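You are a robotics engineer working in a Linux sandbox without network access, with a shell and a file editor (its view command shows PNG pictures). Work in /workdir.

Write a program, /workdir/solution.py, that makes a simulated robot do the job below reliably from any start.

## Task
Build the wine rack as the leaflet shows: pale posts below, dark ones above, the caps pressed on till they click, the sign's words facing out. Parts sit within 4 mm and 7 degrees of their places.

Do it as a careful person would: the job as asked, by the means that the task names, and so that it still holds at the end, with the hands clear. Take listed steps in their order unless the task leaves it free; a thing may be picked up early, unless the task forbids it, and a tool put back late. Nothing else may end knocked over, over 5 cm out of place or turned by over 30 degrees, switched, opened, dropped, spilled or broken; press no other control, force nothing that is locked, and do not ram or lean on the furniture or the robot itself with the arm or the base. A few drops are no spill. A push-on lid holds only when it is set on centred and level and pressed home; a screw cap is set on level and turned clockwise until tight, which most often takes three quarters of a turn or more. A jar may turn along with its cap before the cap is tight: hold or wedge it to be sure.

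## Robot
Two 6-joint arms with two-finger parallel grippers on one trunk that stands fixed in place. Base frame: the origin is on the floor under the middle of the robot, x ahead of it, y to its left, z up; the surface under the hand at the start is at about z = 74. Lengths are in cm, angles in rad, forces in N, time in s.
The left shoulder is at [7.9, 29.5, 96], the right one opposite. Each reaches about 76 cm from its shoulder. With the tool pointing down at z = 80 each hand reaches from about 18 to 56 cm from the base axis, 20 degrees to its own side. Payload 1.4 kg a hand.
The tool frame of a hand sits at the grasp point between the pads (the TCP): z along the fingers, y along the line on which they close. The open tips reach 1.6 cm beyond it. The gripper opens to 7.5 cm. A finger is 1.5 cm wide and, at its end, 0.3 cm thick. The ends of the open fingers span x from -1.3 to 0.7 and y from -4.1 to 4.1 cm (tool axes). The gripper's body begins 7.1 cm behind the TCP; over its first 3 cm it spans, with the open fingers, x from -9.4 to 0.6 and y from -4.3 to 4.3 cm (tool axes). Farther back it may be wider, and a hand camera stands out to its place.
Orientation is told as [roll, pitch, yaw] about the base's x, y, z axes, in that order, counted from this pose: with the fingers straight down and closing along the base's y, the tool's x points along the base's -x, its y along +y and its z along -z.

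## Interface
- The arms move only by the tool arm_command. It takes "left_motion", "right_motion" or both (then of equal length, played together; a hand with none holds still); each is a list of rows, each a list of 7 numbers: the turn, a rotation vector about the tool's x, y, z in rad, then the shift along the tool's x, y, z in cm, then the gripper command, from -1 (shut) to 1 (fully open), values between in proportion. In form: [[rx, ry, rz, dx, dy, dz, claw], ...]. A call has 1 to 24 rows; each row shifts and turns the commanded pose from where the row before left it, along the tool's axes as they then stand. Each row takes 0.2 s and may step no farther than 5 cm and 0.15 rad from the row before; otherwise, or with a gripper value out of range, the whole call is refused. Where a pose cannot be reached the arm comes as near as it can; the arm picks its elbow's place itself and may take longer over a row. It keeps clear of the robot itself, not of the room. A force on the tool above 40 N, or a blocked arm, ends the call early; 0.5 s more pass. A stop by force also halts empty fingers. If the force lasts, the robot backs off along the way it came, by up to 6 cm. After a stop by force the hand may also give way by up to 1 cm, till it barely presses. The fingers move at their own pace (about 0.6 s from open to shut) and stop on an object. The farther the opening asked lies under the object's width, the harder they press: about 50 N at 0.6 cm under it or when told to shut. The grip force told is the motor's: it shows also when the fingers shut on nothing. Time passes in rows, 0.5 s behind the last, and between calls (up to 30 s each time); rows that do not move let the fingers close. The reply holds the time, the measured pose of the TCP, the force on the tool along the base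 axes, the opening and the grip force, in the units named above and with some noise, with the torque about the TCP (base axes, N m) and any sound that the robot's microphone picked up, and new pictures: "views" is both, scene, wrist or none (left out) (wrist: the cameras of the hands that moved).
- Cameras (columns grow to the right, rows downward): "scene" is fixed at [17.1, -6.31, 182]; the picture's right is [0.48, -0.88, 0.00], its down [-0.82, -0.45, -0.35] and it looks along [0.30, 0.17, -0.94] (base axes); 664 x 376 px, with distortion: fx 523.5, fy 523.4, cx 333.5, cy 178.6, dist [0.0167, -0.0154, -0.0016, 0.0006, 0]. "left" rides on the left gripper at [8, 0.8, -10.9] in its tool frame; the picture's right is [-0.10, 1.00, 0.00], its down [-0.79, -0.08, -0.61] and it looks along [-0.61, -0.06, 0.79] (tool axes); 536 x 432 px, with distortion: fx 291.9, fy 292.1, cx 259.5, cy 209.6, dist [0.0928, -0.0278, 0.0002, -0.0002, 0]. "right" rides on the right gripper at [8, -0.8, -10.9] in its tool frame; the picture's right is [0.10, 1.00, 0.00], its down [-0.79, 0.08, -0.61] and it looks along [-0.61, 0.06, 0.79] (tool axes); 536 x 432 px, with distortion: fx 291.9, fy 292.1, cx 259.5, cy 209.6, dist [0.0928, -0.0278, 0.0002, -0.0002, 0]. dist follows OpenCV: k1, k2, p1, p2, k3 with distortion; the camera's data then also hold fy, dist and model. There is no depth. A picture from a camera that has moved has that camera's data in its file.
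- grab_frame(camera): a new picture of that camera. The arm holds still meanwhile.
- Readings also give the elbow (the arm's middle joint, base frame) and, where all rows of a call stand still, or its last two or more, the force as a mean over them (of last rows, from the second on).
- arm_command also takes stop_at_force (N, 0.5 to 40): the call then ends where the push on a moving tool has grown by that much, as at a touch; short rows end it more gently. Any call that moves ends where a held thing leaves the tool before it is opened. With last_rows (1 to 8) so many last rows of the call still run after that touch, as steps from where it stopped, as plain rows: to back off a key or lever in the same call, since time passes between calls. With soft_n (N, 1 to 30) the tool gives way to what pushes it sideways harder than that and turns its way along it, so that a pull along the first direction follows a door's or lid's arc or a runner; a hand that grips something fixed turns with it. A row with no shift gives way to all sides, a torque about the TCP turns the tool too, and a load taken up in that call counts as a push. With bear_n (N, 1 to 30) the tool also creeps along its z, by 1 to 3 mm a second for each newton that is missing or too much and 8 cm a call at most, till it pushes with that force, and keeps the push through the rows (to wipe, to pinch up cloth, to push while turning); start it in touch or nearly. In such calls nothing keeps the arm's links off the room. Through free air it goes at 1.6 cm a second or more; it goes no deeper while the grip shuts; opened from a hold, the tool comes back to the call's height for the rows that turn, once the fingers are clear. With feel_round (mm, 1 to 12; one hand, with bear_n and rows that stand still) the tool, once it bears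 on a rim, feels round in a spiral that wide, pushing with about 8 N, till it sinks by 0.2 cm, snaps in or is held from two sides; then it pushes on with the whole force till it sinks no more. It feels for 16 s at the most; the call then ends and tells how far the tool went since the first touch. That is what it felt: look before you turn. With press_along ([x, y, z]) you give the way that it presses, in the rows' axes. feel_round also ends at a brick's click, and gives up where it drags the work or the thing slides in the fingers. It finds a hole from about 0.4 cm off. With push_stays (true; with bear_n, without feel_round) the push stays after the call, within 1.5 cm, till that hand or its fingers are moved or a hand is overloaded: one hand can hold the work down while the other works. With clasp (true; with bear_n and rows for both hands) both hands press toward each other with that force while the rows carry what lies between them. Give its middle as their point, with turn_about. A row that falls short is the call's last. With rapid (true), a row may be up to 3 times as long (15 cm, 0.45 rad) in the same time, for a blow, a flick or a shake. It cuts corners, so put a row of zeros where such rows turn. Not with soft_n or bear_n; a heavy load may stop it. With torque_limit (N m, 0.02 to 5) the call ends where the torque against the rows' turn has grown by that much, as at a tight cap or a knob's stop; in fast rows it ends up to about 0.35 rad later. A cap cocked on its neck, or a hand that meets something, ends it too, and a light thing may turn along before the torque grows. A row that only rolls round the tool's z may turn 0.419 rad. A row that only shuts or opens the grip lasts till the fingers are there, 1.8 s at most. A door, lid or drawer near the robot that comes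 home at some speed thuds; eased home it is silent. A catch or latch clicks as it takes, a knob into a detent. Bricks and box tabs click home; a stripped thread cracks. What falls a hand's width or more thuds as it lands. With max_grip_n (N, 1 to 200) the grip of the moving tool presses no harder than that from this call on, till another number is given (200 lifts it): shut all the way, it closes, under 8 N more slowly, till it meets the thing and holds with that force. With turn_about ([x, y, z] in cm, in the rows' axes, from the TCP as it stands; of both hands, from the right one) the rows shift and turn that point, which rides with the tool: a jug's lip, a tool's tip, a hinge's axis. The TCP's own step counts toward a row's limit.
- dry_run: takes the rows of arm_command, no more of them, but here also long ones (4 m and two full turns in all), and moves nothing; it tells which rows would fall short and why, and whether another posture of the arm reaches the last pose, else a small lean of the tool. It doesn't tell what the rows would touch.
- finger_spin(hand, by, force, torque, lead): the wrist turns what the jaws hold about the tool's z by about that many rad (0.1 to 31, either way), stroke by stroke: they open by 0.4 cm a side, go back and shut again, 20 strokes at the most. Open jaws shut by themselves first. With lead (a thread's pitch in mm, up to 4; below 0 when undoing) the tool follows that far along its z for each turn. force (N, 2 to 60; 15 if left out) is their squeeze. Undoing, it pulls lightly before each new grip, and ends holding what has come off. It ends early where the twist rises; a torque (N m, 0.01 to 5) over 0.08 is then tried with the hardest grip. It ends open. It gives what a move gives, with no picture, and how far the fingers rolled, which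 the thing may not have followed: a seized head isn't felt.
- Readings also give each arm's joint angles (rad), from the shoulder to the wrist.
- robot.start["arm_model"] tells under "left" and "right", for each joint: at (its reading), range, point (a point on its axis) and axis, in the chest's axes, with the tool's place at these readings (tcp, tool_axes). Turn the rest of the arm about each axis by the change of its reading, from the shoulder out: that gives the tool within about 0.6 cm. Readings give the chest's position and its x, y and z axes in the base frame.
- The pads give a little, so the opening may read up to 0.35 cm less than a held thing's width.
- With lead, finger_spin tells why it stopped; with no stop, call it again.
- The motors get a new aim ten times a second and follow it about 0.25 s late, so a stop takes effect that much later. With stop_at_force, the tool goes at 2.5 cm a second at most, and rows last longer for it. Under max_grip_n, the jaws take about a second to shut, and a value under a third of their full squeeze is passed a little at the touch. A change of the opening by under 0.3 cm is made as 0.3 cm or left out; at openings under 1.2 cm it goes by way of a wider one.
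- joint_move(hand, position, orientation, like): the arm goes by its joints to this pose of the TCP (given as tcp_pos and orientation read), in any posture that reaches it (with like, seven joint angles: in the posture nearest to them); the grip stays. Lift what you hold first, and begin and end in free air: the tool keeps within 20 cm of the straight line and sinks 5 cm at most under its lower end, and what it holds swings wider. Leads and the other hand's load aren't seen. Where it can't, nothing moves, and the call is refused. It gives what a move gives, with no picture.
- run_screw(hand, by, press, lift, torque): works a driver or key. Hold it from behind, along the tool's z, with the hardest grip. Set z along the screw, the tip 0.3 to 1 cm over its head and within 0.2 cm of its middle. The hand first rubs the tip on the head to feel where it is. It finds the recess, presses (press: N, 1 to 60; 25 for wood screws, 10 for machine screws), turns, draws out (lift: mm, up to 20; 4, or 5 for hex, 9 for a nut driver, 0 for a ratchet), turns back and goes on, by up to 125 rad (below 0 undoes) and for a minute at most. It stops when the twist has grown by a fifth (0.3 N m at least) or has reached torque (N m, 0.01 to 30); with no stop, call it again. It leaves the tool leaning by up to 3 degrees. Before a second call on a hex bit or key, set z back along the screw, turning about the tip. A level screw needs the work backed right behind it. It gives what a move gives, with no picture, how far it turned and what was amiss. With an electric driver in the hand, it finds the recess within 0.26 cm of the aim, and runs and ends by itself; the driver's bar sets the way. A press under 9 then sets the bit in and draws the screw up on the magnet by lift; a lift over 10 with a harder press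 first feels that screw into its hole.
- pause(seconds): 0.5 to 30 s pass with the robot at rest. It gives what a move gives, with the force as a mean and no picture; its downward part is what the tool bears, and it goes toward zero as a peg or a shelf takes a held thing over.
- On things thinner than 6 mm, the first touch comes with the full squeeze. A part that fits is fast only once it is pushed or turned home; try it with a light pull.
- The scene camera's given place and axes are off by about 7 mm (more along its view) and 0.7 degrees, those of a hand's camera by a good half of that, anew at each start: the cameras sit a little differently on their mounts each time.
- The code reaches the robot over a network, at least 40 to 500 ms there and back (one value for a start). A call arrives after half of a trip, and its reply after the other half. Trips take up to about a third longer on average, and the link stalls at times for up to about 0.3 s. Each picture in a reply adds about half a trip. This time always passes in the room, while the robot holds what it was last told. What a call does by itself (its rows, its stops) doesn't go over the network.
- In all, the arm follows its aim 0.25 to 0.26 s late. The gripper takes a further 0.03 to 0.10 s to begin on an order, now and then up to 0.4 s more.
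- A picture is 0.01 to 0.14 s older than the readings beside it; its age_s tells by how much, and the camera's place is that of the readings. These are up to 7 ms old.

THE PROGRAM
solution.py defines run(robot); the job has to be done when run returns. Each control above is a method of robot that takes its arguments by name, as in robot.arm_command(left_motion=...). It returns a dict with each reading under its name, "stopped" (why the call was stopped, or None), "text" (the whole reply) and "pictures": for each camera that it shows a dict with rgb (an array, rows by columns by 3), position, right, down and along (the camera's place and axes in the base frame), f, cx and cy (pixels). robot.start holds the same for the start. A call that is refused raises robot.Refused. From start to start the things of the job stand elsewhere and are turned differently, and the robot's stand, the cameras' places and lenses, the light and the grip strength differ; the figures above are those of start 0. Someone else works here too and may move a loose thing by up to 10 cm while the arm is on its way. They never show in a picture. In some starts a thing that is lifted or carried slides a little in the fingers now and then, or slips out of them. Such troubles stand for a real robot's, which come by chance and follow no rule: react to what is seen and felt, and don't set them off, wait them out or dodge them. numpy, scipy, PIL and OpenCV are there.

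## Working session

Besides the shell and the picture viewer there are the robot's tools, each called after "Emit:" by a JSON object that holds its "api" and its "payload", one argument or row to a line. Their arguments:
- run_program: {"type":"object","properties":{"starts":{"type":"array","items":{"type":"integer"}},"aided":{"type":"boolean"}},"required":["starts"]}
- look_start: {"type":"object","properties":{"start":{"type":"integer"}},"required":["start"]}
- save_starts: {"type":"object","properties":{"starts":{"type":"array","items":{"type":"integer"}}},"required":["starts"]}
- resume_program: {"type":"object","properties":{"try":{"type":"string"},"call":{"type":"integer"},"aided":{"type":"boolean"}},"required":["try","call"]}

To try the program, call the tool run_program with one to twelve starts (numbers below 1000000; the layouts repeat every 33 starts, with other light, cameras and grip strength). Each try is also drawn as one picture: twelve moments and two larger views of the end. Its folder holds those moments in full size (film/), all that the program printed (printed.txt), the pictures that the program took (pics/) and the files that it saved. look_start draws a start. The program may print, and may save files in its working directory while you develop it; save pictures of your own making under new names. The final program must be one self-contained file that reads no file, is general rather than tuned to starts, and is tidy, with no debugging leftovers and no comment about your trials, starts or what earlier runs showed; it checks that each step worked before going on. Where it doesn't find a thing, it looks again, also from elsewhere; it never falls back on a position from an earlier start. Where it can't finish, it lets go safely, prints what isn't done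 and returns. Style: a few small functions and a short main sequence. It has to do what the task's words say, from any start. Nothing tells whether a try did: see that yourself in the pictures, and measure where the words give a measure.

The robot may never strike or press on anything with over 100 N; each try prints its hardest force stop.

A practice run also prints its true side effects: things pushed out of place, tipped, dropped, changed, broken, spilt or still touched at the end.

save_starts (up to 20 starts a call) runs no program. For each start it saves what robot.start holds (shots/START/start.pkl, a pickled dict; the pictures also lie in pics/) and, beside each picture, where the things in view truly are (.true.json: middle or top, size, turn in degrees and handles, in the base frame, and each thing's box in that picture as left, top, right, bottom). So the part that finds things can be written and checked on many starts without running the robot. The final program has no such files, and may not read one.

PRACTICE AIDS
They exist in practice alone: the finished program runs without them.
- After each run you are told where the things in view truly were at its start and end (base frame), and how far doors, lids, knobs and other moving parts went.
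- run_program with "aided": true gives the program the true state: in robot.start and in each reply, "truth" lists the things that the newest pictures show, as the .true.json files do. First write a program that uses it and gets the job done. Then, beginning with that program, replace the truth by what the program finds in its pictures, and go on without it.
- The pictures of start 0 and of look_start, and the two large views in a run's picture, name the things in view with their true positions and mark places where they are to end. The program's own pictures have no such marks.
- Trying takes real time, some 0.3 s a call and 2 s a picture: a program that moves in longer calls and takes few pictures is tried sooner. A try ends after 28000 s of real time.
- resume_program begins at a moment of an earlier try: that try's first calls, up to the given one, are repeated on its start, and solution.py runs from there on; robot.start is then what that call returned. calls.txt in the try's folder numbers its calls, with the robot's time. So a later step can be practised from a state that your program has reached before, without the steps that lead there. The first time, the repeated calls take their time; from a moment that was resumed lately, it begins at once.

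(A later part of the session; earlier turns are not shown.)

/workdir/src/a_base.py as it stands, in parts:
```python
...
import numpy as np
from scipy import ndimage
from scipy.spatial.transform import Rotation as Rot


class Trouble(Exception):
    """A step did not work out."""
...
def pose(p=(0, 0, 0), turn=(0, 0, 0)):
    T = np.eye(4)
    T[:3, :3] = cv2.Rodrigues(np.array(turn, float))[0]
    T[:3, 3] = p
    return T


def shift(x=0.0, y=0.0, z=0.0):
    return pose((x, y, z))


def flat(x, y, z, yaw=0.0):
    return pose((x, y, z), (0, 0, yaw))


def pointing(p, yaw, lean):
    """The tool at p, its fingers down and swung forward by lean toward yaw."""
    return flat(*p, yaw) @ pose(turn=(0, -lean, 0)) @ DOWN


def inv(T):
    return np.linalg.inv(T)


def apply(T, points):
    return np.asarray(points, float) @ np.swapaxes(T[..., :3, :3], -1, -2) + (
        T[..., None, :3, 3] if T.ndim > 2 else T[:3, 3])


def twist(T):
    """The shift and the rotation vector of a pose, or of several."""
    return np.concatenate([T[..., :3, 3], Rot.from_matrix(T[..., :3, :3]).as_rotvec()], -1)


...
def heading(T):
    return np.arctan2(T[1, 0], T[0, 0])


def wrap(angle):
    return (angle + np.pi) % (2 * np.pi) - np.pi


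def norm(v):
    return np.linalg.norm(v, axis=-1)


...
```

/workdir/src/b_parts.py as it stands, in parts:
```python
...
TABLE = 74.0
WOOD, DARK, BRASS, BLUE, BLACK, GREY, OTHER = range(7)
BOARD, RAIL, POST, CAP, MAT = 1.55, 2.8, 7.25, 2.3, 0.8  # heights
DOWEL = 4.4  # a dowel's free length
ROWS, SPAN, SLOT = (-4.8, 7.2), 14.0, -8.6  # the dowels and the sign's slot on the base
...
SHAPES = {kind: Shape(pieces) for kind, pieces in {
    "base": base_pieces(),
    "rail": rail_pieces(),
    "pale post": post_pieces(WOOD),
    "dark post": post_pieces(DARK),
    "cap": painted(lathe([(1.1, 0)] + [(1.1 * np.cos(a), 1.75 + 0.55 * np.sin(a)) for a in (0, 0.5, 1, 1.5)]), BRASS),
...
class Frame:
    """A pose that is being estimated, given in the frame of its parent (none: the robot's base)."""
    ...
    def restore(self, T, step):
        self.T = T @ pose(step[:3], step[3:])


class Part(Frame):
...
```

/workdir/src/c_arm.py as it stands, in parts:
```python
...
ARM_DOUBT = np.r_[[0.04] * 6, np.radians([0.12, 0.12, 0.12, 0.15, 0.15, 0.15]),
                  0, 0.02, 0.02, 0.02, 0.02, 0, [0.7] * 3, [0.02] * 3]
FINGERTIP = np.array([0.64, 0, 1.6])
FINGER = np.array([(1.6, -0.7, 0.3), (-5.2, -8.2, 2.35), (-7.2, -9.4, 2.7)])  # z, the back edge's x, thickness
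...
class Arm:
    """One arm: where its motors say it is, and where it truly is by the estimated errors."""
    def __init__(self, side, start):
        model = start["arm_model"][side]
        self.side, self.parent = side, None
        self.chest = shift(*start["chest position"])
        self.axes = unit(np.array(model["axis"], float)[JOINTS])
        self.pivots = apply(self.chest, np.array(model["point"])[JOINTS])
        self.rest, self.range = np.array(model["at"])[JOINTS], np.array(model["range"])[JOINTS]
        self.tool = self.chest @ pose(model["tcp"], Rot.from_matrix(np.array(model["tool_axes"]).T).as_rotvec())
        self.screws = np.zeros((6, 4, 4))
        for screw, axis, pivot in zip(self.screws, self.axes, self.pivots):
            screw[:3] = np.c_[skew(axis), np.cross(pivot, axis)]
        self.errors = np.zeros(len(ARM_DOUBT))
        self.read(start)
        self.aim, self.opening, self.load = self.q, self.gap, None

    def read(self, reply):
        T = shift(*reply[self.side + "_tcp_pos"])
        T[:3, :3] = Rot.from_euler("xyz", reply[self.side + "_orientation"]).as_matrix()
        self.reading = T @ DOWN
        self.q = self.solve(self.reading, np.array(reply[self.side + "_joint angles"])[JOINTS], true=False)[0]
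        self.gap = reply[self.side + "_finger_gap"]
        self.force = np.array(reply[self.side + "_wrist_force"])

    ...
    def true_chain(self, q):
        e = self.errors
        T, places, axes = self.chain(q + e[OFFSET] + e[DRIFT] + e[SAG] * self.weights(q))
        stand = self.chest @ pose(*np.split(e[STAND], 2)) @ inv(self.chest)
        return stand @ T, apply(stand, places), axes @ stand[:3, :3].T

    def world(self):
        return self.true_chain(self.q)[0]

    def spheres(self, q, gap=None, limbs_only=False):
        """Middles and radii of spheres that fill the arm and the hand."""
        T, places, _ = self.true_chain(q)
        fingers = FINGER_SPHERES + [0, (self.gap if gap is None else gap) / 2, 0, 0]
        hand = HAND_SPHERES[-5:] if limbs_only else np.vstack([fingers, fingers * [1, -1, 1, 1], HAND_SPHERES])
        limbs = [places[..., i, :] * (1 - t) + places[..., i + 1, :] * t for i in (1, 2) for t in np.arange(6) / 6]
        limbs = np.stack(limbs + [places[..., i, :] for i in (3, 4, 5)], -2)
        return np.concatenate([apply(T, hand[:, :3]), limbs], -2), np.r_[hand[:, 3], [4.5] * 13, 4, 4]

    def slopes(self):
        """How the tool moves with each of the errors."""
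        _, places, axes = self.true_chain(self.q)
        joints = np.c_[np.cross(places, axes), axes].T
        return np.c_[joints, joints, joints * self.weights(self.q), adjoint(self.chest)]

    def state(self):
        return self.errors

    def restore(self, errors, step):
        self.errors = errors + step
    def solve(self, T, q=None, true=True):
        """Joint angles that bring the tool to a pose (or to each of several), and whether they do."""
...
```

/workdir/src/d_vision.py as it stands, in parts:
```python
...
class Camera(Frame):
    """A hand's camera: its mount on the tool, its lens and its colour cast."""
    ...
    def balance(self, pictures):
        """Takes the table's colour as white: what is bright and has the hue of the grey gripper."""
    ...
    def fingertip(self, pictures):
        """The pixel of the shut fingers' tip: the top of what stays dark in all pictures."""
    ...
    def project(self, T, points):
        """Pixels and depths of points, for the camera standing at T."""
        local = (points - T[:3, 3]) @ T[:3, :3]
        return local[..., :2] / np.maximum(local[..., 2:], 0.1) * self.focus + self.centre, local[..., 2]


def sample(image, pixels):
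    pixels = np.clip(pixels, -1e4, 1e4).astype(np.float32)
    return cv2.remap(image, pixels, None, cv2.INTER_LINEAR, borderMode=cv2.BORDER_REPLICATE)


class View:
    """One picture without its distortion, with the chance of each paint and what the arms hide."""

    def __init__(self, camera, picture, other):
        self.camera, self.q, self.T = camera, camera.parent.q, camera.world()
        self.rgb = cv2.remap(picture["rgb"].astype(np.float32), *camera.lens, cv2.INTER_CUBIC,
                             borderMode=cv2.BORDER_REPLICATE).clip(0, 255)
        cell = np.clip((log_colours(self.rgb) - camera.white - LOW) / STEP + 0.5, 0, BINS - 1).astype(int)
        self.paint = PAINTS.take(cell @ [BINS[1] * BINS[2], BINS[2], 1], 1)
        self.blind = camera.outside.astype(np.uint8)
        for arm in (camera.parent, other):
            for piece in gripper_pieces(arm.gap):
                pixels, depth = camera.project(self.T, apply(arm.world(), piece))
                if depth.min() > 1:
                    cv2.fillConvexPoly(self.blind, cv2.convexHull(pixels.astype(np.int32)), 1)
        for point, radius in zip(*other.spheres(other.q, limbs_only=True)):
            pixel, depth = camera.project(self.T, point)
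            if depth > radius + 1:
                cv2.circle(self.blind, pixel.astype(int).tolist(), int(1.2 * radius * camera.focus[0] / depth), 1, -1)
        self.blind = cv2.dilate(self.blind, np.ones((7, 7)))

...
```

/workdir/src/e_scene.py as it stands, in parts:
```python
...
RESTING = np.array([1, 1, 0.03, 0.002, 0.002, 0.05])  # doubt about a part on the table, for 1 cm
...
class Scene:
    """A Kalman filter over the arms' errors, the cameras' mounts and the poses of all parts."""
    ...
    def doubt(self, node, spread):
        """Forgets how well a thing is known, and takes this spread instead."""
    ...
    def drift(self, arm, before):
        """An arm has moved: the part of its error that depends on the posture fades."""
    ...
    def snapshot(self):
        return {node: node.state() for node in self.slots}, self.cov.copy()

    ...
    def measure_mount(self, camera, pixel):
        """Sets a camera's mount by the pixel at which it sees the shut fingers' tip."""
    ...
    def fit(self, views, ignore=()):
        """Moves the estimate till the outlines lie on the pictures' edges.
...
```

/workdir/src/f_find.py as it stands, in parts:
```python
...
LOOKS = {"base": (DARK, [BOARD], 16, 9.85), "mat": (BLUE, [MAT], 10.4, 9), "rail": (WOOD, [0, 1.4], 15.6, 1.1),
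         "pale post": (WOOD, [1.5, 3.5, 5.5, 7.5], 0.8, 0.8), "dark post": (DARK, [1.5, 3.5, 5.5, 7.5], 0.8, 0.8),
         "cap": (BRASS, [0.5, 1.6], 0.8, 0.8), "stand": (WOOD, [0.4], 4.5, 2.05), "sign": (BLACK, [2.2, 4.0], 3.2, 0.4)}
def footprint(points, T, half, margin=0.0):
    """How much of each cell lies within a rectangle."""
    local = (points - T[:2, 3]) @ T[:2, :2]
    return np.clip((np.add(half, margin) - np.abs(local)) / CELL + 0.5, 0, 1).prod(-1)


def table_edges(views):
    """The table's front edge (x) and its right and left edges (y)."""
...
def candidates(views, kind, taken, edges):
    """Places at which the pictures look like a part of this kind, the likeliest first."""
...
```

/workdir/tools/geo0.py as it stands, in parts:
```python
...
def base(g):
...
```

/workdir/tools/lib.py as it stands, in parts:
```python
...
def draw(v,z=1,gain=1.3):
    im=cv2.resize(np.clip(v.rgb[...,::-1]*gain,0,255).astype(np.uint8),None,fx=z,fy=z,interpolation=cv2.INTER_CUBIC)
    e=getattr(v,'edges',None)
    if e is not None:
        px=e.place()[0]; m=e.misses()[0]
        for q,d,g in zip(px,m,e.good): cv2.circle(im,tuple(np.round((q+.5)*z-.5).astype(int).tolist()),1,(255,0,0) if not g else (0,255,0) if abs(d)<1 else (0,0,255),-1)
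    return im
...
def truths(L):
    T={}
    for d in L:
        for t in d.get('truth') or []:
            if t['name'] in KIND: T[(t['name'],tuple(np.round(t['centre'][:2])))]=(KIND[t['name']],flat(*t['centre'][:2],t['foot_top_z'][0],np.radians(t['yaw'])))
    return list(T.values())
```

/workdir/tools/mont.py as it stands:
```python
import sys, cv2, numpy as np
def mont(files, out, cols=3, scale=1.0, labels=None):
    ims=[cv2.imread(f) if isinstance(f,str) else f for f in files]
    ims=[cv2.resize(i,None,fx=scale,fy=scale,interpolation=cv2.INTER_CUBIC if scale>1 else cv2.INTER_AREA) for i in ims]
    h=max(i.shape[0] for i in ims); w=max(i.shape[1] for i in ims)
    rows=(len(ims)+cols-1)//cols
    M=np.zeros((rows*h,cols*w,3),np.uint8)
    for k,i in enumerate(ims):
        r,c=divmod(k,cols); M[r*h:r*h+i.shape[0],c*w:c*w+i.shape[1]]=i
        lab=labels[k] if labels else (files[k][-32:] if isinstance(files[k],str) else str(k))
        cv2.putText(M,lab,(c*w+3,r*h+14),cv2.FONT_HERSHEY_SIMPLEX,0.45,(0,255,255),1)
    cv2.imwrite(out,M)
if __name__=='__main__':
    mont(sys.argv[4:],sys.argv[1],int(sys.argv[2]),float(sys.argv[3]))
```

```bash
cd /workdir && cat > src/g_space.py <<'EOF'
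# ---------------------------------------------------------------- keeping clear of things


def block(x, y, z, radius=0.0):
    """A box with these ranges and rounded edges: its pose, its half sizes without the rounding, the radius."""
    ranges = np.array([x, y, z], float)
    return shift(*ranges.mean(1)), np.ptp(ranges, axis=1) / 2 - radius, radius


def rod(radius, z, x=0.0, y=0.0):
    return block((x - radius, x + radius), (y - radius, y + radius), z, 0.7 * radius)


CORNERS = list(itertools.product((-SPAN, SPAN), ROWS))
SOLIDS = {"base": [block((-16, 16), (-9.85, 9.85), (0, BOARD)), block((-4, 4), (SLOT - 0.65, SLOT + 0.65), (0, BOARD + 1))]
          + [rod(0.4, (0, BOARD + DOWEL), x, y) for x, y in CORNERS],
          "rail": [block((-15.6, 15.6), (-1.1, 1.1), (0, RAIL))],
          "pale post": [rod(1.1, (0, POST)), rod(0.4, (POST, POST + DOWEL))],
          "dark post": [rod(1.1, (0, POST)), rod(0.4, (POST, POST + DOWEL))],
          "cap": [rod(1.1, (0, CAP))],
          "sign": [block((-3.5, 3.5), (-0.3, 0.3), (0, 4.2))],
          "stand": [block((-4.5, 4.5), (-2.05, 2.05), (0, 0.4)), block((-3.75, 3.75), (-0.9, 0.9), (0, 1.45))],
          "mat": [block((-10.4, 10.4), (-9, 9), (0, MAT))]}
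TRUNK = [block((-12, 15), (-42, 42), (60, 90)), block((-14, 3), (-12, 12), (60, 190))]
TOP = block((0, 200), (-200, 200), (0, TABLE))


def room(edges):
    """The table, the wall beside it and the space in which the leaflet leans."""
    front, right, _ = edges
    place, half, _ = block((0, 20), (right + 37, right + 93), (0, 32))
    leaflet = pose((front + 42, 0, TABLE), (0, 0.35, 0)) @ place, half, 0.0
    return [TOP, block((0, 200), (-200, right - 2), (0, 200)), leaflet]


def filling(kind):
    """Spheres (x, y, z, radius) that fill a part."""
    spheres = []
    for T, half, radius in SOLIDS[kind]:
        size = max(0.6, half.min() + radius)
        ends = np.maximum(half + radius - size, 0)
        for point in itertools.product(*(np.linspace(-e, e, int(e / size + 1.5)) for e in ends)):
            spheres.append((*apply(T, point), 1.15 * size))
    return np.array(spheres)


class Space:
    """What stands in the way of an arm."""

    def __init__(self, arm, fixed, parts, spheres=()):
        self.arm = arm
        self.solids = fixed + [(shift(*point), np.zeros(3), radius) for point, radius in spheres]
        self.solids += [(part.world() @ T, half, radius) for part in parts for T, half, radius in SOLIDS[part.kind]]

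    def gaps(self, points, radii=0.0):
        """For each set of spheres, the distance from every solid."""
        cloud, gaps = np.ascontiguousarray(points.reshape(-1, 3).T), []
        for T, half, radius in self.solids:
            over = np.abs(T[:3, :3].T @ cloud - (T[:3, 3] @ T[:3, :3])[:, None]) - half[:, None]
            gap = np.sqrt((np.maximum(over, 0) ** 2).sum(0)) + np.minimum(over.max(0), 0)
            gaps.append((gap.reshape(points.shape[:-1]) - radii).min(-1) - radius)
        return np.stack(gaps, -1)

    def clearance(self, q, gap=None):
        return self.gaps(*self.body(q, gap))

    def body(self, q, gap=None):
        """The spheres of the arm and of what it holds."""
        points, radii = self.arm.spheres(q, gap)
        load = self.arm.load
        if load is not None:
            spheres = filling(load.kind)
            held = apply(self.arm.true_chain(q)[0] @ load.parent.T @ load.T, spheres[:, :3])
            points, radii = np.concatenate([points, held], -2), np.r_[radii, spheres[:, 3]]
        return points, radii

    def route(self, goal, margin=2.5):
        """Joint angles through which the arm gets to the goal; near its ends the way may be as tight as they are."""
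        arm, rng = self.arm, np.random.default_rng(1)
        ends = np.array([arm.q, goal])
        end_points, end_gaps = self.body(ends)[0], self.clearance(ends)

        def free(q):
            points, radii = self.body(q)
            away = norm(points[:, None] - end_points).max(-1)
            needed = np.minimum(margin, (end_gaps - 0.25 + 0.12 * away[..., None]).min(1))
            return (self.gaps(points, radii) > needed).all(1) & (np.isfinite(arm.strain(q)) | (away.min(1) < 10))

        def passable(a, b):
            sweep = norm(np.diff(self.body(np.linspace(a, b, 5))[0], axis=0)).max(1).sum()
            return free(np.linspace(a, b, int(sweep / 1.5) + 3)).all()
        if passable(*ends):
            return [goal]
        T = arm.true_chain(ends)[0]
        lifts = [shift(0, 0, up) @ T @ shift(z=-back) for up in (0, 4, 9, 15) for back in (0, 5, 10)]
        nodes = [arm.solve(np.array(lifts[1:]), ends)[0].reshape(-1, 6)]
        for spread in (0.15, 0.3, 0.6):
            nodes.append(arm.q + rng.uniform(-0.1, 1.1, (120, 1)) * (goal - arm.q) + rng.normal(0, spread, (120, 6)))
        nodes = np.vstack(nodes)
        nodes = np.vstack([ends, nodes[free(nodes)]])
        costs, passed = norm((nodes[:, None] - nodes) * [1, 1, 0.8, 0.6, 0.5, 0.4]) ** 1.15 + 0.1, set()
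        for _ in range(400):
            total, before = dijkstra(costs, indices=1, return_predecessors=True)
            if not np.isfinite(total[0]):
                break
            way = [0]
            while way[-1] != 1:
                way.append(before[way[-1]])
            for a, b in zip(way, way[1:]):
                if (a, b) not in passed and not passable(nodes[a], nodes[b]):
                    costs[a, b] = costs[b, a] = np.inf
                    break
                passed.add((a, b))
            else:
                return list(nodes[way[1:]])
        if margin > 1.5:
            return self.route(goal, 1.2)
        raise Trouble(f"the {arm.side} arm finds no free way")
EOF
python3 - <<'EOF'
import re
p='/workdir/src/a_base.py'; s=open(p).read()
s=s.replace("from scipy import ndimage\n","from scipy import ndimage\nfrom scipy.sparse.csgraph import dijkstra\n")
open(p,'w').write(s)
p='/workdir/src/c_arm.py'; s=open(p).read()
s=s.replace('''FINGERTIP = np''','''STIFFNESS = np.array([80, 80, 80, 11, 11, 10]) * 100.0  # N cm for each rad that a joint trails its command
FRICTION = np.radians([0.3, 0.9, 0.65, 0.45, 0.55, 0.55])  # how far a joint trails before it moves
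FINGERTIP = np''')
s=s.replace('''        self.aim, self.opening, self.load = self.q, self.gap, None
''','''        self.aim, self.opening, self.load = self.q, self.gap, None
        self.bias, self.band = np.zeros(6), FRICTION.copy()
        self.grip, self.camera = Frame(np.eye(4), self), Camera(self, start["pictures"][side])
''')
s=s.replace('''for i in (1, 2) for t in np.arange(6) / 6]
        limbs = np.stack(limbs + [places[..., i, :] for i in (3, 4, 5)], -2)
        return np.concatenate([apply(T, hand[:, :3]), limbs], -2), np.r_[hand[:, 3], [4.5] * 13, 4, 4]
''','''for i in (1, 2) for t in np.arange(6) / 6]
        limbs = np.stack(limbs[2:] + [places[..., i, :] for i in (3, 4, 5)], -2)
        return np.concatenate([apply(T, hand[:, :3]), limbs], -2), np.r_[hand[:, 3], [4.5] * 11, 4, 4]

    def strain(self, q):
        """Grows as joints near their limits or the elbow straightens; infinite beyond."""
        room = np.minimum(q - self.range[:, 0] - [0.2, 0.6, 0.2, 0, 0.25, 0], self.range[:, 1] - q - [0.2, 0, 0.5, 0, 0.25, 0])
        return np.where(room.min(-1) > 0.05, np.exp(-room / 0.12).sum(-1), np.inf)

    def yielding(self, q, force):
        """By how much the commands must lead the joints for the tool to push with this force."""
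        T, places, axes = self.true_chain(q)
        return np.cross(axes, T[..., None, :3, 3] - places) @ force / STIFFNESS
''')
open(p,'w').write(s)
EOF
cat > src/h_rig.py <<'EOF'
# ---------------------------------------------------------------- moving and looking


class Rig:
    """The robot with all that is known of it and of the table."""

    def __init__(self, robot):
        self.robot, self.scene = robot, Scene()
        self.arms = [Arm(side, robot.start) for side in ("left", "right")]
        for arm in self.arms:
            self.scene.doubt(arm, ARM_DOUBT)
            self.scene.doubt(arm.camera, [0.3] * 3 + [0.006] * 3)
        self.fixed = [block((15, 200), (-200, 200), (0, TABLE + 15))]  # till the table has been seen
        self.edges, self.base, self.missing, self.sounds = None, None, [], ""

    def other(self, arm):
        return self.arms[arm is self.arms[0]]

    def space(self, arm, without=(), alone=False):
        other = self.other(arm)
        parts = [part for part in self.scene.parts if part is not arm.load and part not in without]
        spheres = [] if alone else [s for i, s in enumerate(zip(*other.spheres(other.q))) if s[1] > 0.9 or i % 4 == 0]
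        return Space(arm, TRUNK + self.fixed, parts, spheres)

    def take(self, reply):
        for arm in self.arms:
            before = arm.q
            arm.read(reply)
            if np.abs(arm.q - before).max() > 5e-4:
                self.scene.drift(arm, before)

    def play(self, paths, rest=1, **options):
        """Leads arms through lists of joint angles, and lets them rest for some rows."""
        plans = {arm: arm.rows(path) for arm, path in paths.items()}
        count, self.sounds = max(len(rows) for rows, _ in plans.values()) + rest, ""
        motions = {arm.side + "_motion": (rows + [[0.0] * 6 + rows[-1][6:]] * count)[:count]
                   for arm, (rows, _) in plans.items()}
        for first in range(0, count, 24):
            reply = self.robot.arm_command(**{hand: rows[first:first + 24] for hand, rows in motions.items()}, **options)
            self.take(reply)
            self.sounds += " ".join(line for line in reply["text"].splitlines() if "sound" in line)
            for arm, path in paths.items():
                arm.aim = arm.q if reply["stopped"] else path[-1]
            if reply["stopped"]:
                raise Trouble(reply["stopped"])
        return reply

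    def move(self, arm, q):
        """Goes to these joint angles around all that is in the way."""
        way = self.space(arm).route(q)
        log("move", arm.side, len(way), arm.true_chain(q)[0][:3, 3])  # dev
        self.play({arm: [stop for stop in way for _ in range(2)]})
        if np.abs(arm.q - q).max() > 0.08:
            arm.aim = arm.q
            raise Trouble(f"the {arm.side} arm did not get where it was sent")

    def glide(self, arm, T, pace=1.2, push=0.0):
        """Takes the tool straight to a pose, each joint led by as much as its friction holds it back."""
        start = arm.world()
        step = twist(inv(start) @ T)
        count = int(max(norm(step[:3]) / pace, norm(step[3:]) / 0.06)) + 1
        q, reached = arm.solve(np.array([start @ pose(*np.split(step * t, 2)) for t in np.linspace(0, 1, count + 1)]), arm.q)
        if not reached[-1]:
            raise Trouble(f"out of the {arm.side} arm's reach")
        sense = np.clip(np.diff(q, axis=0) * count / [3e-4, 3e-4, 4e-4, 8e-4, 8e-4, 2e-3], -1, 1)
        path = q + arm.bias + arm.band * np.vstack([sense[:1], sense])
        path[-1] += arm.yielding(q[-1], [0, 0, -push])
        self.play({arm: list(path)}, rest=2)
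        log("  glide", arm.side[0], step[:3], "miss", arm.world()[:3, 3] - T[:3, 3], np.degrees(arm.q - q[-1]), sense[-1].round(1))  # dev
        return np.trunc(sense[-1])

    def settle(self, arm, T, within=0.05):
        """Brings the tool to a pose in free air, learning how far the joints trail."""
        for _ in range(5):
            miss = twist(inv(arm.world()) @ T)
            if norm(miss[:3]) < within and norm(miss[3:]) < within / 12:
                break
            before = arm.q
            sense = self.glide(arm, T)
            surplus = np.clip(arm.aim - arm.q - arm.bias - sense * arm.band, -0.01, 0.01) * np.abs(sense)
            surplus *= np.where(np.abs(arm.q - before) < 3e-4, 1.6, 1)
            arm.bias = np.clip(arm.bias + 0.7 * surplus, -0.03, 0.03)
            arm.band = np.clip(arm.band + 0.3 * surplus * sense, 0.3 * FRICTION, 2 * FRICTION)

    def relax(self, *arms):
        """Takes the strain out of the joints."""
        self.play({arm: [arm.q + arm.bias] for arm in arms}, rest=0)

    def set_fingers(self, opening, *arms):
        for arm in arms:
            arm.opening = opening
        self.play({arm: [arm.aim] for arm in arms}, rest=1)

    def shoot(self, *arms):
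        """A reply with the pictures of these hands."""
        return self.play({arm: [arm.aim] for arm in arms}, rest=0, views="wrist")

    def views(self, reply):
        return [View(arm.camera, reply["pictures"][arm.side], self.other(arm))
                for arm in self.arms if arm.side in reply["pictures"]]
EOF
grep -h "sound" runs/*/printed.txt | head; python3 - <<'EOF'
import sys; sys.path.insert(0,'/workdir/tools')
import pickle
for run in ('003_start0','004_start0','005_start0'):
    try: L=pickle.load(open(f'/workdir/runs/{run}/log.pkl','rb'))
    except: continue
    keys=set()
    for d in L: keys|=set(d.keys())
    print(run,sorted(k for k in keys if not k.startswith(('left_','right_'))))
    for d in L:
        if d.get('stopped'): print(d['stopped'])
        for l in d['text'].splitlines():
            if not l.startswith(('time','left','right','chest')): print('   ',l[:200])
EOF
```

```text
003_start0 ['chest axes', 'chest position', 'left hand out of reach, approached as far as the arm can', "left joints allow a turn about the tool's z of", 'pictures', "right joints allow a turn about the tool's z of", 'stopped', 'stopped in row 5 (left hand)', 'stops so far', 'text', 'time', 'truth']
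stopped in row 5 (left hand): the force on the tool passed its limit at 40 N (the readings are from after the stop); the commanded pose is now the measured one
    stops so far: 1, the hardest at 40 N
    stopped in row 5 (left hand): the force on the tool passed its limit at 40 N (the readings are from after the stop); the commanded pose is now the measured one
    stops so far: 1, the hardest at 40 N
    stops so far: 1, the hardest at 40 N
    stops so far: 1, the hardest at 40 N
004_start0 ['arm_model', 'chest axes', 'chest position', 'cmd_R', 'cmd_p', 'cmd_q', 'hand', "left joints allow a turn about the tool's z of", 'pics', "right joints allow a turn about the tool's z of", 'stopped', 'text', 'time', 'truth']
005_start0 ['arm_model', 'chest axes', 'chest position', 'cmd_R', 'cmd_p', 'cmd_q', 'hand', "left joints allow a turn about the tool's z of", 'pics', "right joints allow a turn about the tool's z of", 'stopped', 'text', 'time', 'truth']
```

```bash
cd /workdir && cat > src/i_survey.py <<'EOF'
# ---------------------------------------------------------------- taking stock

KIT = {"mat": 1, "rail": 6, "pale post": 4, "dark post": 4, "cap": 4, "stand": 1, "sign": 1}
# Where the left and the right hand look from: x, y, z, yaw and lean in degrees.
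TOUR = [((34, 20, 98, -15, 5), (27, -28, 98, 10, -10)), ((38, 16, 98, -60, 15), (40, -32, 98, 0, 20)),
        ((29, 32, 99, -30, -8), (44, -28, 98, 50, 5)), ((30, 46, 98, 0, -5), (28, -6, 98, 15, -8)),
        ((40, 46, 98, 0, 20), (38, -2, 98, 60, 15)), ((42, 38, 98, 75, 10), (40, -14, 98, -45, 10))]


def share(tally, part):
    """How much of a part's outline was seen where it should be."""
    expected, hits = tally.get(part, (0, 0))
    return hits / (expected + 4)


def fit_each(rig, views):
    """Fits earlier pictures one by one, each with the arms as they then stood."""
    now, tally = rig.reply, {}
    for view in views:
        rig.take(view.reply)
        for part, counts in rig.scene.fit([view]).items():
            tally[part] = tally.get(part, 0) + counts
    rig.take(now)
    return tally


def set_down(rig, part, T, doubt):
    """Enters a part as standing loose at this pose."""
    part.parent, part.T = None, T
    rig.scene.doubt(part, doubt * RESTING)
    if part not in rig.scene.parts:
        rig.scene.parts.append(part)


def ground(rig, T):
    """The pose raised onto the mat, if it is over it."""
    mats = [part for part in rig.scene.parts if part.kind == "mat" and footprint(T[:2, 3], part.T, LOOKS["mat"][2:]) > 0]
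    return shift(z=TABLE + MAT * len(mats) - T[2, 3]) @ T


def find_base(rig, views):
    """Finds the base, which way round it lies, and by it the first estimate of the arms' errors."""
    scene, T = rig.scene, next(candidates(views, "base", [], (0, -99, 99)))[1]
    set_down(rig, rig.base, T, 2.0)
    corners = apply(T, SHAPES["base"].middles)
    views = sorted(views, key=lambda view: sample(view.blind, view.camera.project(view.T, corners[None])[0]).mean())
    before, trials = scene.snapshot(), []
    for turn in (0, np.pi):
        scene.restore(before)
        rig.base.T = T @ flat(0, 0, 0, turn)
        fit_each(rig, views)
        trials.append((share(fit_each(rig, views), rig.base), scene.snapshot()))
    best, state = max(trials, key=lambda trial: trial[0])
    log("base", [round(t[0], 2) for t in trials])  # dev
    scene.restore(state)
    scene.cov *= 4
    fit_each(rig, views)
    return best > 0.5


def places(rig, views, kind, refused):
    """Poses at which a part of this kind may stand, the likeliest first."""
    if kind == "sign":
        for stand in (part for part in rig.scene.parts if part.kind == "stand" and not refused):
            yield stand.T @ flat(0, 0, 0.4, np.pi * (stand.T[0, 1] < 0))
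    taken = [part for part in rig.scene.parts if part.kind not in ("mat", "stand") and part.parent not in
             [arm.grip for arm in rig.arms]]
    for score, T in candidates(views, kind, taken + refused, rig.edges):
        if score < 0.22:
            return
        yield T if kind == "mat" else ground(rig, T @ flat(0, 0, 0, np.pi * (T[0, 1] < 0)))


def find_missing(rig, views):
    """Looks in these pictures for the parts whose places are not known."""
    refused = {kind: [] for kind in KIT}
    for _ in range(4):
        tried = []
        for kind in KIT:
            wanted = [part for part in rig.missing if part.kind == kind]
            for part, T in zip(wanted, places(rig, views, kind, refused[kind])):
                set_down(rig, part, T, 0.5)
                tried.append(part)
        tally = fit_each(rig, views) if tried else {}
        log("found", [(p.kind, p.T[:2, 3].round(0).tolist(), round(share(tally, p), 2)) for p in tried])  # dev
        for part in tried:
            if share(tally, part) > 0.45:
                rig.missing.remove(part)
            else:
                rig.scene.parts.remove(part)
                refused[part.kind].append(Part(part.kind, part.T))


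def tour(rig):
    replies = []
    rig.set_fingers(0.0, *rig.arms)
    for stop in TOUR:
        for arm, (x, y, z, yaw, lean) in zip(rig.arms, stop):
            rig.move(arm, arm.solve(pointing((x, y, z), *np.radians([yaw, lean])))[0])
        replies.append(rig.shoot(*rig.arms))
    return replies


def take_stock(rig, replies):
    views = []
    for arm in rig.arms:
        pictures = [reply["pictures"][arm.side] for reply in replies]
        arm.camera.balance(pictures)
        rig.scene.measure_mount(arm.camera, arm.camera.fingertip(pictures))
    for reply in replies:
        rig.take(reply)
        views += rig.views(reply)
    if not find_base(rig, views):
        raise Trouble("the base is not to be seen")
    rig.edges = table_edges(views)
    rig.fixed = room(rig.edges)
    rig.missing = [Part(kind, np.eye(4)) for kind, count in KIT.items() for _ in range(count)]
    find_missing(rig, views)
EOF
python3 - <<'EOF'
p='/workdir/src/h_rig.py'; s=open(p).read()
s=s.replace('''        self.edges, self.base, self.missing, self.sounds = None, None, [], ""
''','''        self.edges, self.base, self.missing = None, Part("base", np.eye(4)), []
        self.reply, self.sounds = robot.start, ""
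''')
s=s.replace('''    def take(self, reply):
''','''    def take(self, reply):
        self.reply = reply
''')
s=s.replace('''            for arm, path in paths.items():
                arm.aim = arm.q if reply["stopped"] else path[-1]
            if reply["stopped"]:
                raise Trouble(reply["stopped"])
''','''            short = "out of reach" in reply["text"] and "a pose was out of reach"
            for arm, path in paths.items():
                arm.aim = arm.q if reply["stopped"] or short else path[-1]
            if reply["stopped"] or short:
                raise Trouble(reply["stopped"] or short)
''')
s=s.replace('View(arm.camera, reply["pictures"][arm.side], self.other(arm))\n                for arm','View(arm, reply, self.other(arm)) for arm')
open(p,'w').write(s)
p='/workdir/src/d_vision.py'; s=open(p).read()
s=s.replace('''    def __init__(self, camera, picture, other):
        self.camera, self.q, self.T = camera, camera.parent.q, camera.world()
''','''    def __init__(self, owner, reply, other):
        camera, picture = owner.camera, reply["pictures"][owner.side]
        self.camera, self.reply, self.T = camera, reply, camera.world()
''').replace("for arm in (camera.parent, other):","for arm in (owner, other):")
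open(p,'w').write(s)
p='/workdir/tools/lib.py'; s=open(p).read()
s=s.replace("sys.path.insert(0,'/workdir/tools')","def log(*a): print(*a)\nsys.path.insert(0,'/workdir/tools')",1)
open(p,'w').write(s)
EOF
cat > tools/t7.py <<'EOF'
import sys; sys.path.insert(0,'/workdir/tools')
from lib import *
import lib,types
def quiet(*a):
    if a[0]=='found':
        if a[1]: print('  found',len(a[1]),'min good',min([x[2] for x in a[1] if x[2]>.45]+[9]),'low',[(k,p,float(s)) for k,p,s in a[1] if s<.6])
    else: print(' ',*a)
lib.log=quiet
D={}
for s in map(int,sys.argv[1:]):
    L=load(f'008_start{s}'); rig=Rig(types.SimpleNamespace(start=L[0])); t=time.time(); print('--',s)
    take_stock(rig,L[1:7]); tr=truths(L); errs=[]
    for k,T in tr:
        p=min([p for p in rig.scene.parts if p.kind==k],key=lambda p:norm(p.T[:2,3]-T[:2,3])); e=p.T[:3,3]-T[:3,3]; errs.append(e)
        if k in('base','sign') and abs(wrap(heading(p.T)-heading(T)))>.1 or norm(e)>.6: print('  BAD',k,e,np.degrees(heading(p.T)),np.degrees(heading(T)))
    print('  missing',[p.kind for p in rig.missing],'err',np.abs(errs).max(0),round(time.time()-t,1),'s')
    pickle.dump(dict(parts=[(p.kind,p.T) for p in rig.scene.parts],edges=rig.edges),open(f'/workdir/view/layout{s}.pkl','wb'))
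EOF
(python3 tools/t7.py 0 2 3 4 7 12 > /tmp/a.txt 2>&1 &  python3 tools/t7.py 13 15 23 29 30 32 > /tmp/b.txt 2>&1; wait; cat /tmp/a.txt /tmp/b.txt | sed 's/np.float64//g')
```

```text
-- 0
  base [(0.62), (0.85)]
  found 21 min good 0.57 low [('stand', [34.0, -18.0], 0.57)]
  BAD base [ 0.54 -0.24  0.13] -95.48667786268832 -95.0
  BAD rail [0.67 0.08 0.  ] -98.05863198156449 -97.0
  BAD rail [ 0.8   0.05 -0.  ] -93.88370392882493 -93.0
  BAD rail [0.81 0.03 0.  ] -88.7289310381719 -88.0
  BAD rail [ 0.92  0.18 -0.  ] -90.65207950694456 -90.0
  BAD rail [ 0.93 -0.06  0.  ] -95.68100648673249 -95.0
  BAD rail [ 1.02 -0.05 -0.  ] -84.56582932519204 -84.0
  BAD dark post [ 0.35 -0.63 -0.  ] -0.06377307166718252 -98.0
  BAD dark post [ 0.23 -0.6   0.  ] 0.05420939874145333 -98.0
  BAD dark post [ 0.2  -0.66  0.  ] -0.030841058080781192 -98.0
  BAD dark post [ 0.09 -0.61  0.  ] 0.014104793417721634 -98.0
  BAD pale post [ 0.29 -0.55  0.  ] 0.06073176380945942 -98.0
  missing [] err [1.02 0.66 0.13] 7.8 s
-- 2
  base [(0.82), (0.52)]
  found 21 min good 0.54 low [('stand', [27.0, -12.0], 0.54)]
  BAD base [-0.81 -0.46  0.15] 84.15835469471533 85.0
  BAD dark post [-1.21 -0.83  0.  ] -0.02669845614279335 -90.0
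  BAD dark post [-1.33 -0.85 -0.  ] 0.09675395339687928 -90.0
  BAD dark post [-1.45 -0.87  0.  ] 0.04018741480658911 -90.0
  BAD dark post [-1.57 -0.88 -0.  ] 0.1220527886130824 -90.0
  BAD pale post [-1.23 -0.69  0.  ] 0.010706848262907841 -90.0
  BAD pale post [-1.34 -0.71  0.  ] 0.06762635843886647 -90.0
  BAD pale post [-1.47 -0.73  0.  ] -0.22694572471687294 -90.0
  BAD pale post [-1.59 -0.75  0.  ] 0.011799006932838479 -90.0
  BAD sign [-1.31 -0.29 -0.  ] -75.71196831616459 -73.0
  missing [] err [1.59 0.88 0.15] 18.4 s
-- 3
  base [(0.82), (0.53)]
  found 21 min good 0.57 low [('dark post', [58.0, -30.0], 0.57), ('dark post', [71.0, -16.0], 0.06)]
  found 1 min good 9 low [('dark post', [56.0, -30.0], 0.23)]
  found 1 min good 9 low [('dark post', [72.0, -10.0], 0.08)]
  found 1 min good 9 low [('dark post', [56.0, -26.0], 0.18)]
  BAD rail [0.69 0.07 0.  ] -90.62950212864963 -90.0
  BAD rail [ 0.71 -0.01 -0.  ] -91.39082710768336 -91.0
  BAD rail [ 0.74 -0.01  0.  ] -92.50511028352264 -92.0
  BAD rail [ 0.77 -0.2  -0.01] -91.78992148759019 -91.0
  BAD rail [ 1.05  0.22 -0.01] -103.28806233682641 -102.0
  BAD dark post [-0.03  4.65 -0.  ] 0.06979703166381221 -92.0
  missing ['dark post'] err [1.05 4.65 0.12] 21.7 s
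-- 4
  base [(0.52), (0.82)]
  found 21 min good 0.51 low [('sign', [23.0, -14.0], 0.51)]
  missing [] err [0.45 0.39 0.18] 9.6 s
-- 7
  base [(0.59), (0.89)]
  found 21 min good 0.67 low [('sign', [36.0, -39.0], 0.31)]
  found 1 min good 9 low [('sign', [54.0, -40.0], 0.06)]
  found 1 min good 9 low [('sign', [57.0, -34.0], 0.05)]
  found 1 min good 9 low [('sign', [57.0, -40.0], 0.0)]
  BAD dark post [-0.94 -0.33  0.  ] -0.4861587508211407 -90.0
  BAD dark post [-1.05 -0.33 -0.  ] 0.03547346440425882 -90.0
  BAD dark post [-1.14 -0.33 -0.  ] 0.2539073361711965 -90.0
  BAD dark post [-1.27 -0.32 -0.  ] 0.07678501823248751 -90.0
  BAD pale post [-0.94 -0.21 -0.  ] -0.21944877178738437 -90.0
  BAD pale post [-1.04 -0.22 -0.  ] -0.009947689022012976 -90.0
  BAD pale post [-1.16 -0.21  0.  ] 0.08847982145252058 -90.0
  BAD pale post [-1.26 -0.2  -0.  ] 0.009083517383575877 -90.0
Traceback (most recent call last):
  File "/workdir/tools/t7.py", line 14, in <module>
    p=min([p for p in rig.scene.parts if p.kind==k],key=lambda p:norm(p.T[:2,3]-T[:2,3])); e=p.T[:3,3]-T[:3,3]; errs.append(e)
ValueError: min() iterable argument is empty
-- 13
  base [(0.83), (0.55)]
  found 21 min good 0.51 low [('cap', [33.0, -17.0], 0.55), ('stand', [27.0, -19.0], 0.57), ('sign', [27.0, -20.0], 0.51)]
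  BAD rail [-0.2   0.89 -0.  ] -96.88123381001053 83.0
  BAD sign [-0.51 -0.41 -0.  ] -89.63197644419061 -90.0
  missing [] err [0.55 0.89 0.14] 8.0 s
-- 15
  base [(0.82), (0.58)]
  found 21 min good 0.67 low []
  missing [] err [0.3  0.53 0.09] 18.1 s
-- 23
  base [(0.83), (0.59)]
  found 21 min good 0.7 low [('dark post', [67.0, -37.0], 0.09)]
  found 1 min good 9 low [('dark post', [63.0, -37.0], 0.35)]
  found 1 min good 9 low [('dark post', [66.0, -32.0], 0.21)]
  found 1 min good 9 low [('dark post', [71.0, -4.0], 0.07)]
  BAD base [0.72 0.71 0.16] 78.99035818360188 78.0
  BAD rail [ 0.07  0.79 -0.  ] -88.13657727277509 91.0
  BAD rail [0.23 0.75 0.01] -86.92068218871597 -88.0
  BAD rail [0.24 0.9  0.  ] -83.89710851065153 -85.0
  BAD rail [ 0.34  1.   -0.  ] -88.4962720808458 -89.0
  BAD rail [ 0.29  1.07 -0.  ] -94.45578964292943 -95.0
  BAD rail [ 0.41  1.12 -0.  ] -88.64457561810308 -89.0
  BAD dark post [1.04 0.63 0.  ] 0.258061832172766 -78.0
  BAD dark post [ 2.05 -4.5   0.  ] -0.022852412515946913 -78.0
  BAD dark post [1.05 0.6  0.  ] -0.022852412515946913 -78.0
  BAD dark post [ 1.23  0.59 -0.  ] 0.21563353130884744 -78.0
  BAD pale post [ 1.06  0.66 -0.01] 0.45881216126736324 -78.0
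  BAD pale post [ 1.05  0.64 -0.  ] 0.11952781892177161 -78.0
  BAD pale post [1.04 0.62 0.  ] 0.22380528124331678 -78.0
  BAD pale post [1.18 0.5  0.  ] -0.25299424971956547 -78.0
  BAD sign [1.07 0.34 0.  ] -79.19503915782863 -81.0
  missing ['dark post'] err [2.05 4.5  0.16] 21.6 s
-- 29
  base [(0.55), (0.82)]
  found 21 min good 0.5 low [('cap', [28.0, -24.0], 0.55), ('sign', [30.0, -15.0], 0.5)]
  BAD rail [ 0.08  0.66 -0.  ] -91.17795389794387 -91.0
  BAD rail [ 0.15  0.61 -0.  ] -90.18203488325047 -90.0
  BAD rail [0.25 0.7  0.  ] -94.91708425264268 85.0
  BAD rail [ 0.3   0.66 -0.  ] -90.25953372748378 -90.0
  BAD rail [ 0.39  0.85 -0.  ] -87.91345889130787 -88.0
  BAD rail [ 0.48  0.65 -0.  ] -79.86437394774644 -80.0
  missing [] err [0.48 0.85 0.14] 5.5 s
-- 30
  base [(0.54), (0.83)]
  found 21 min good 0.68 low [('cap', [61.0, -38.0], 0.17), ('sign', [29.0, -35.0], 0.44)]
  found 1 min good 9 low [('sign', [21.0, 22.0], 0.13)]
  BAD base [-0.61 -0.62  0.1 ] -177.0709659930125 -176.0
  BAD rail [-0.   -0.64 -0.01] -90.50509862447768 -90.0
  BAD dark post [-0.85 -0.89  0.  ] 0.007838236637130892 -90.0
  BAD dark post [-0.94 -0.9   0.  ] -0.031375517488961654 -90.0
  BAD dark post [-1.03 -0.92  0.  ] -0.11855143775825858 -90.0
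  BAD dark post [-1.15 -0.93 -0.  ] 0.22541591739878106 -90.0
  BAD pale post [-0.87 -0.8  -0.  ] 0.0922228166389139 -90.0
  BAD pale post [-0.95 -0.81  0.  ] 0.08336700100159891 -90.0
  BAD pale post [-1.06 -0.81  0.  ] 0.3323631479077551 -90.0
  BAD pale post [-1.14 -0.83 -0.  ] -0.00988478554310122 -90.0
Traceback (most recent call last):
  File "/workdir/tools/t7.py", line 14, in <module>
    p=min([p for p in rig.scene.parts if p.kind==k],key=lambda p:norm(p.T[:2,3]-T[:2,3])); e=p.T[:3,3]-T[:3,3]; errs.append(e)
ValueError: min() iterable argument is empty
```

```bash
cd /workdir && sed -i 's/= 1.55, 2.8, 7.25, 2.3, 0.8/= 1.6, 2.8, 7.2, 2.3, 0.8/' src/b_parts.py && cat > tools/t8.py <<'EOF'
import sys; sys.path.insert(0,'/workdir/tools')
from lib import *
import lib,types
lib.log=lambda *a:None
ims=[]
def crop(v,X,r=40,z=3):
    px,d=v.camera.project(v.T,np.array([X]))
    x,y=px[0].astype(int)
    if not(10<x<526 and 10<y<420) or v.blind[y,x]: return None
    im=draw(v,z); im=cv2.copyMakeBorder(im,r*z,r*z,r*z,r*z,0)
    return im[y*z:(y+2*r)*z,x*z:(x+2*r)*z]
for s,kind,X in ((7,'sign',(36.5,-39.5,76)),(30,'sign',(29.5,-35,76)),(3,'dark post',(58,-33,79)),(23,'dark post',(63,-37,79))):
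    L=load(f'008_start{s}'); rig=Rig(types.SimpleNamespace(start=L[0]))
    VV=[]; fm=lib.find_missing
    def grab(rig,views): VV.extend(views); fm(rig,views)
    lib.find_missing=grab; take_stock(rig,L[1:7]); lib.find_missing=fm
    for p in rig.missing:
        if p.kind=='sign': set_down(rig,p,next(places(rig,VV,'sign',[])),.3)
    out=[]
    for v in VV:
        rig.take(v.reply); rig.scene.fit([v]); c=crop(v,X)
        if c is not None: out.append(c)
    ims+=(out+[np.zeros_like(out[0])]*5)[:5]
mont(ims,'/workdir/view/a.png',5,1)
EOF
python3 tools/t8.py
```

```text
(no output)
```

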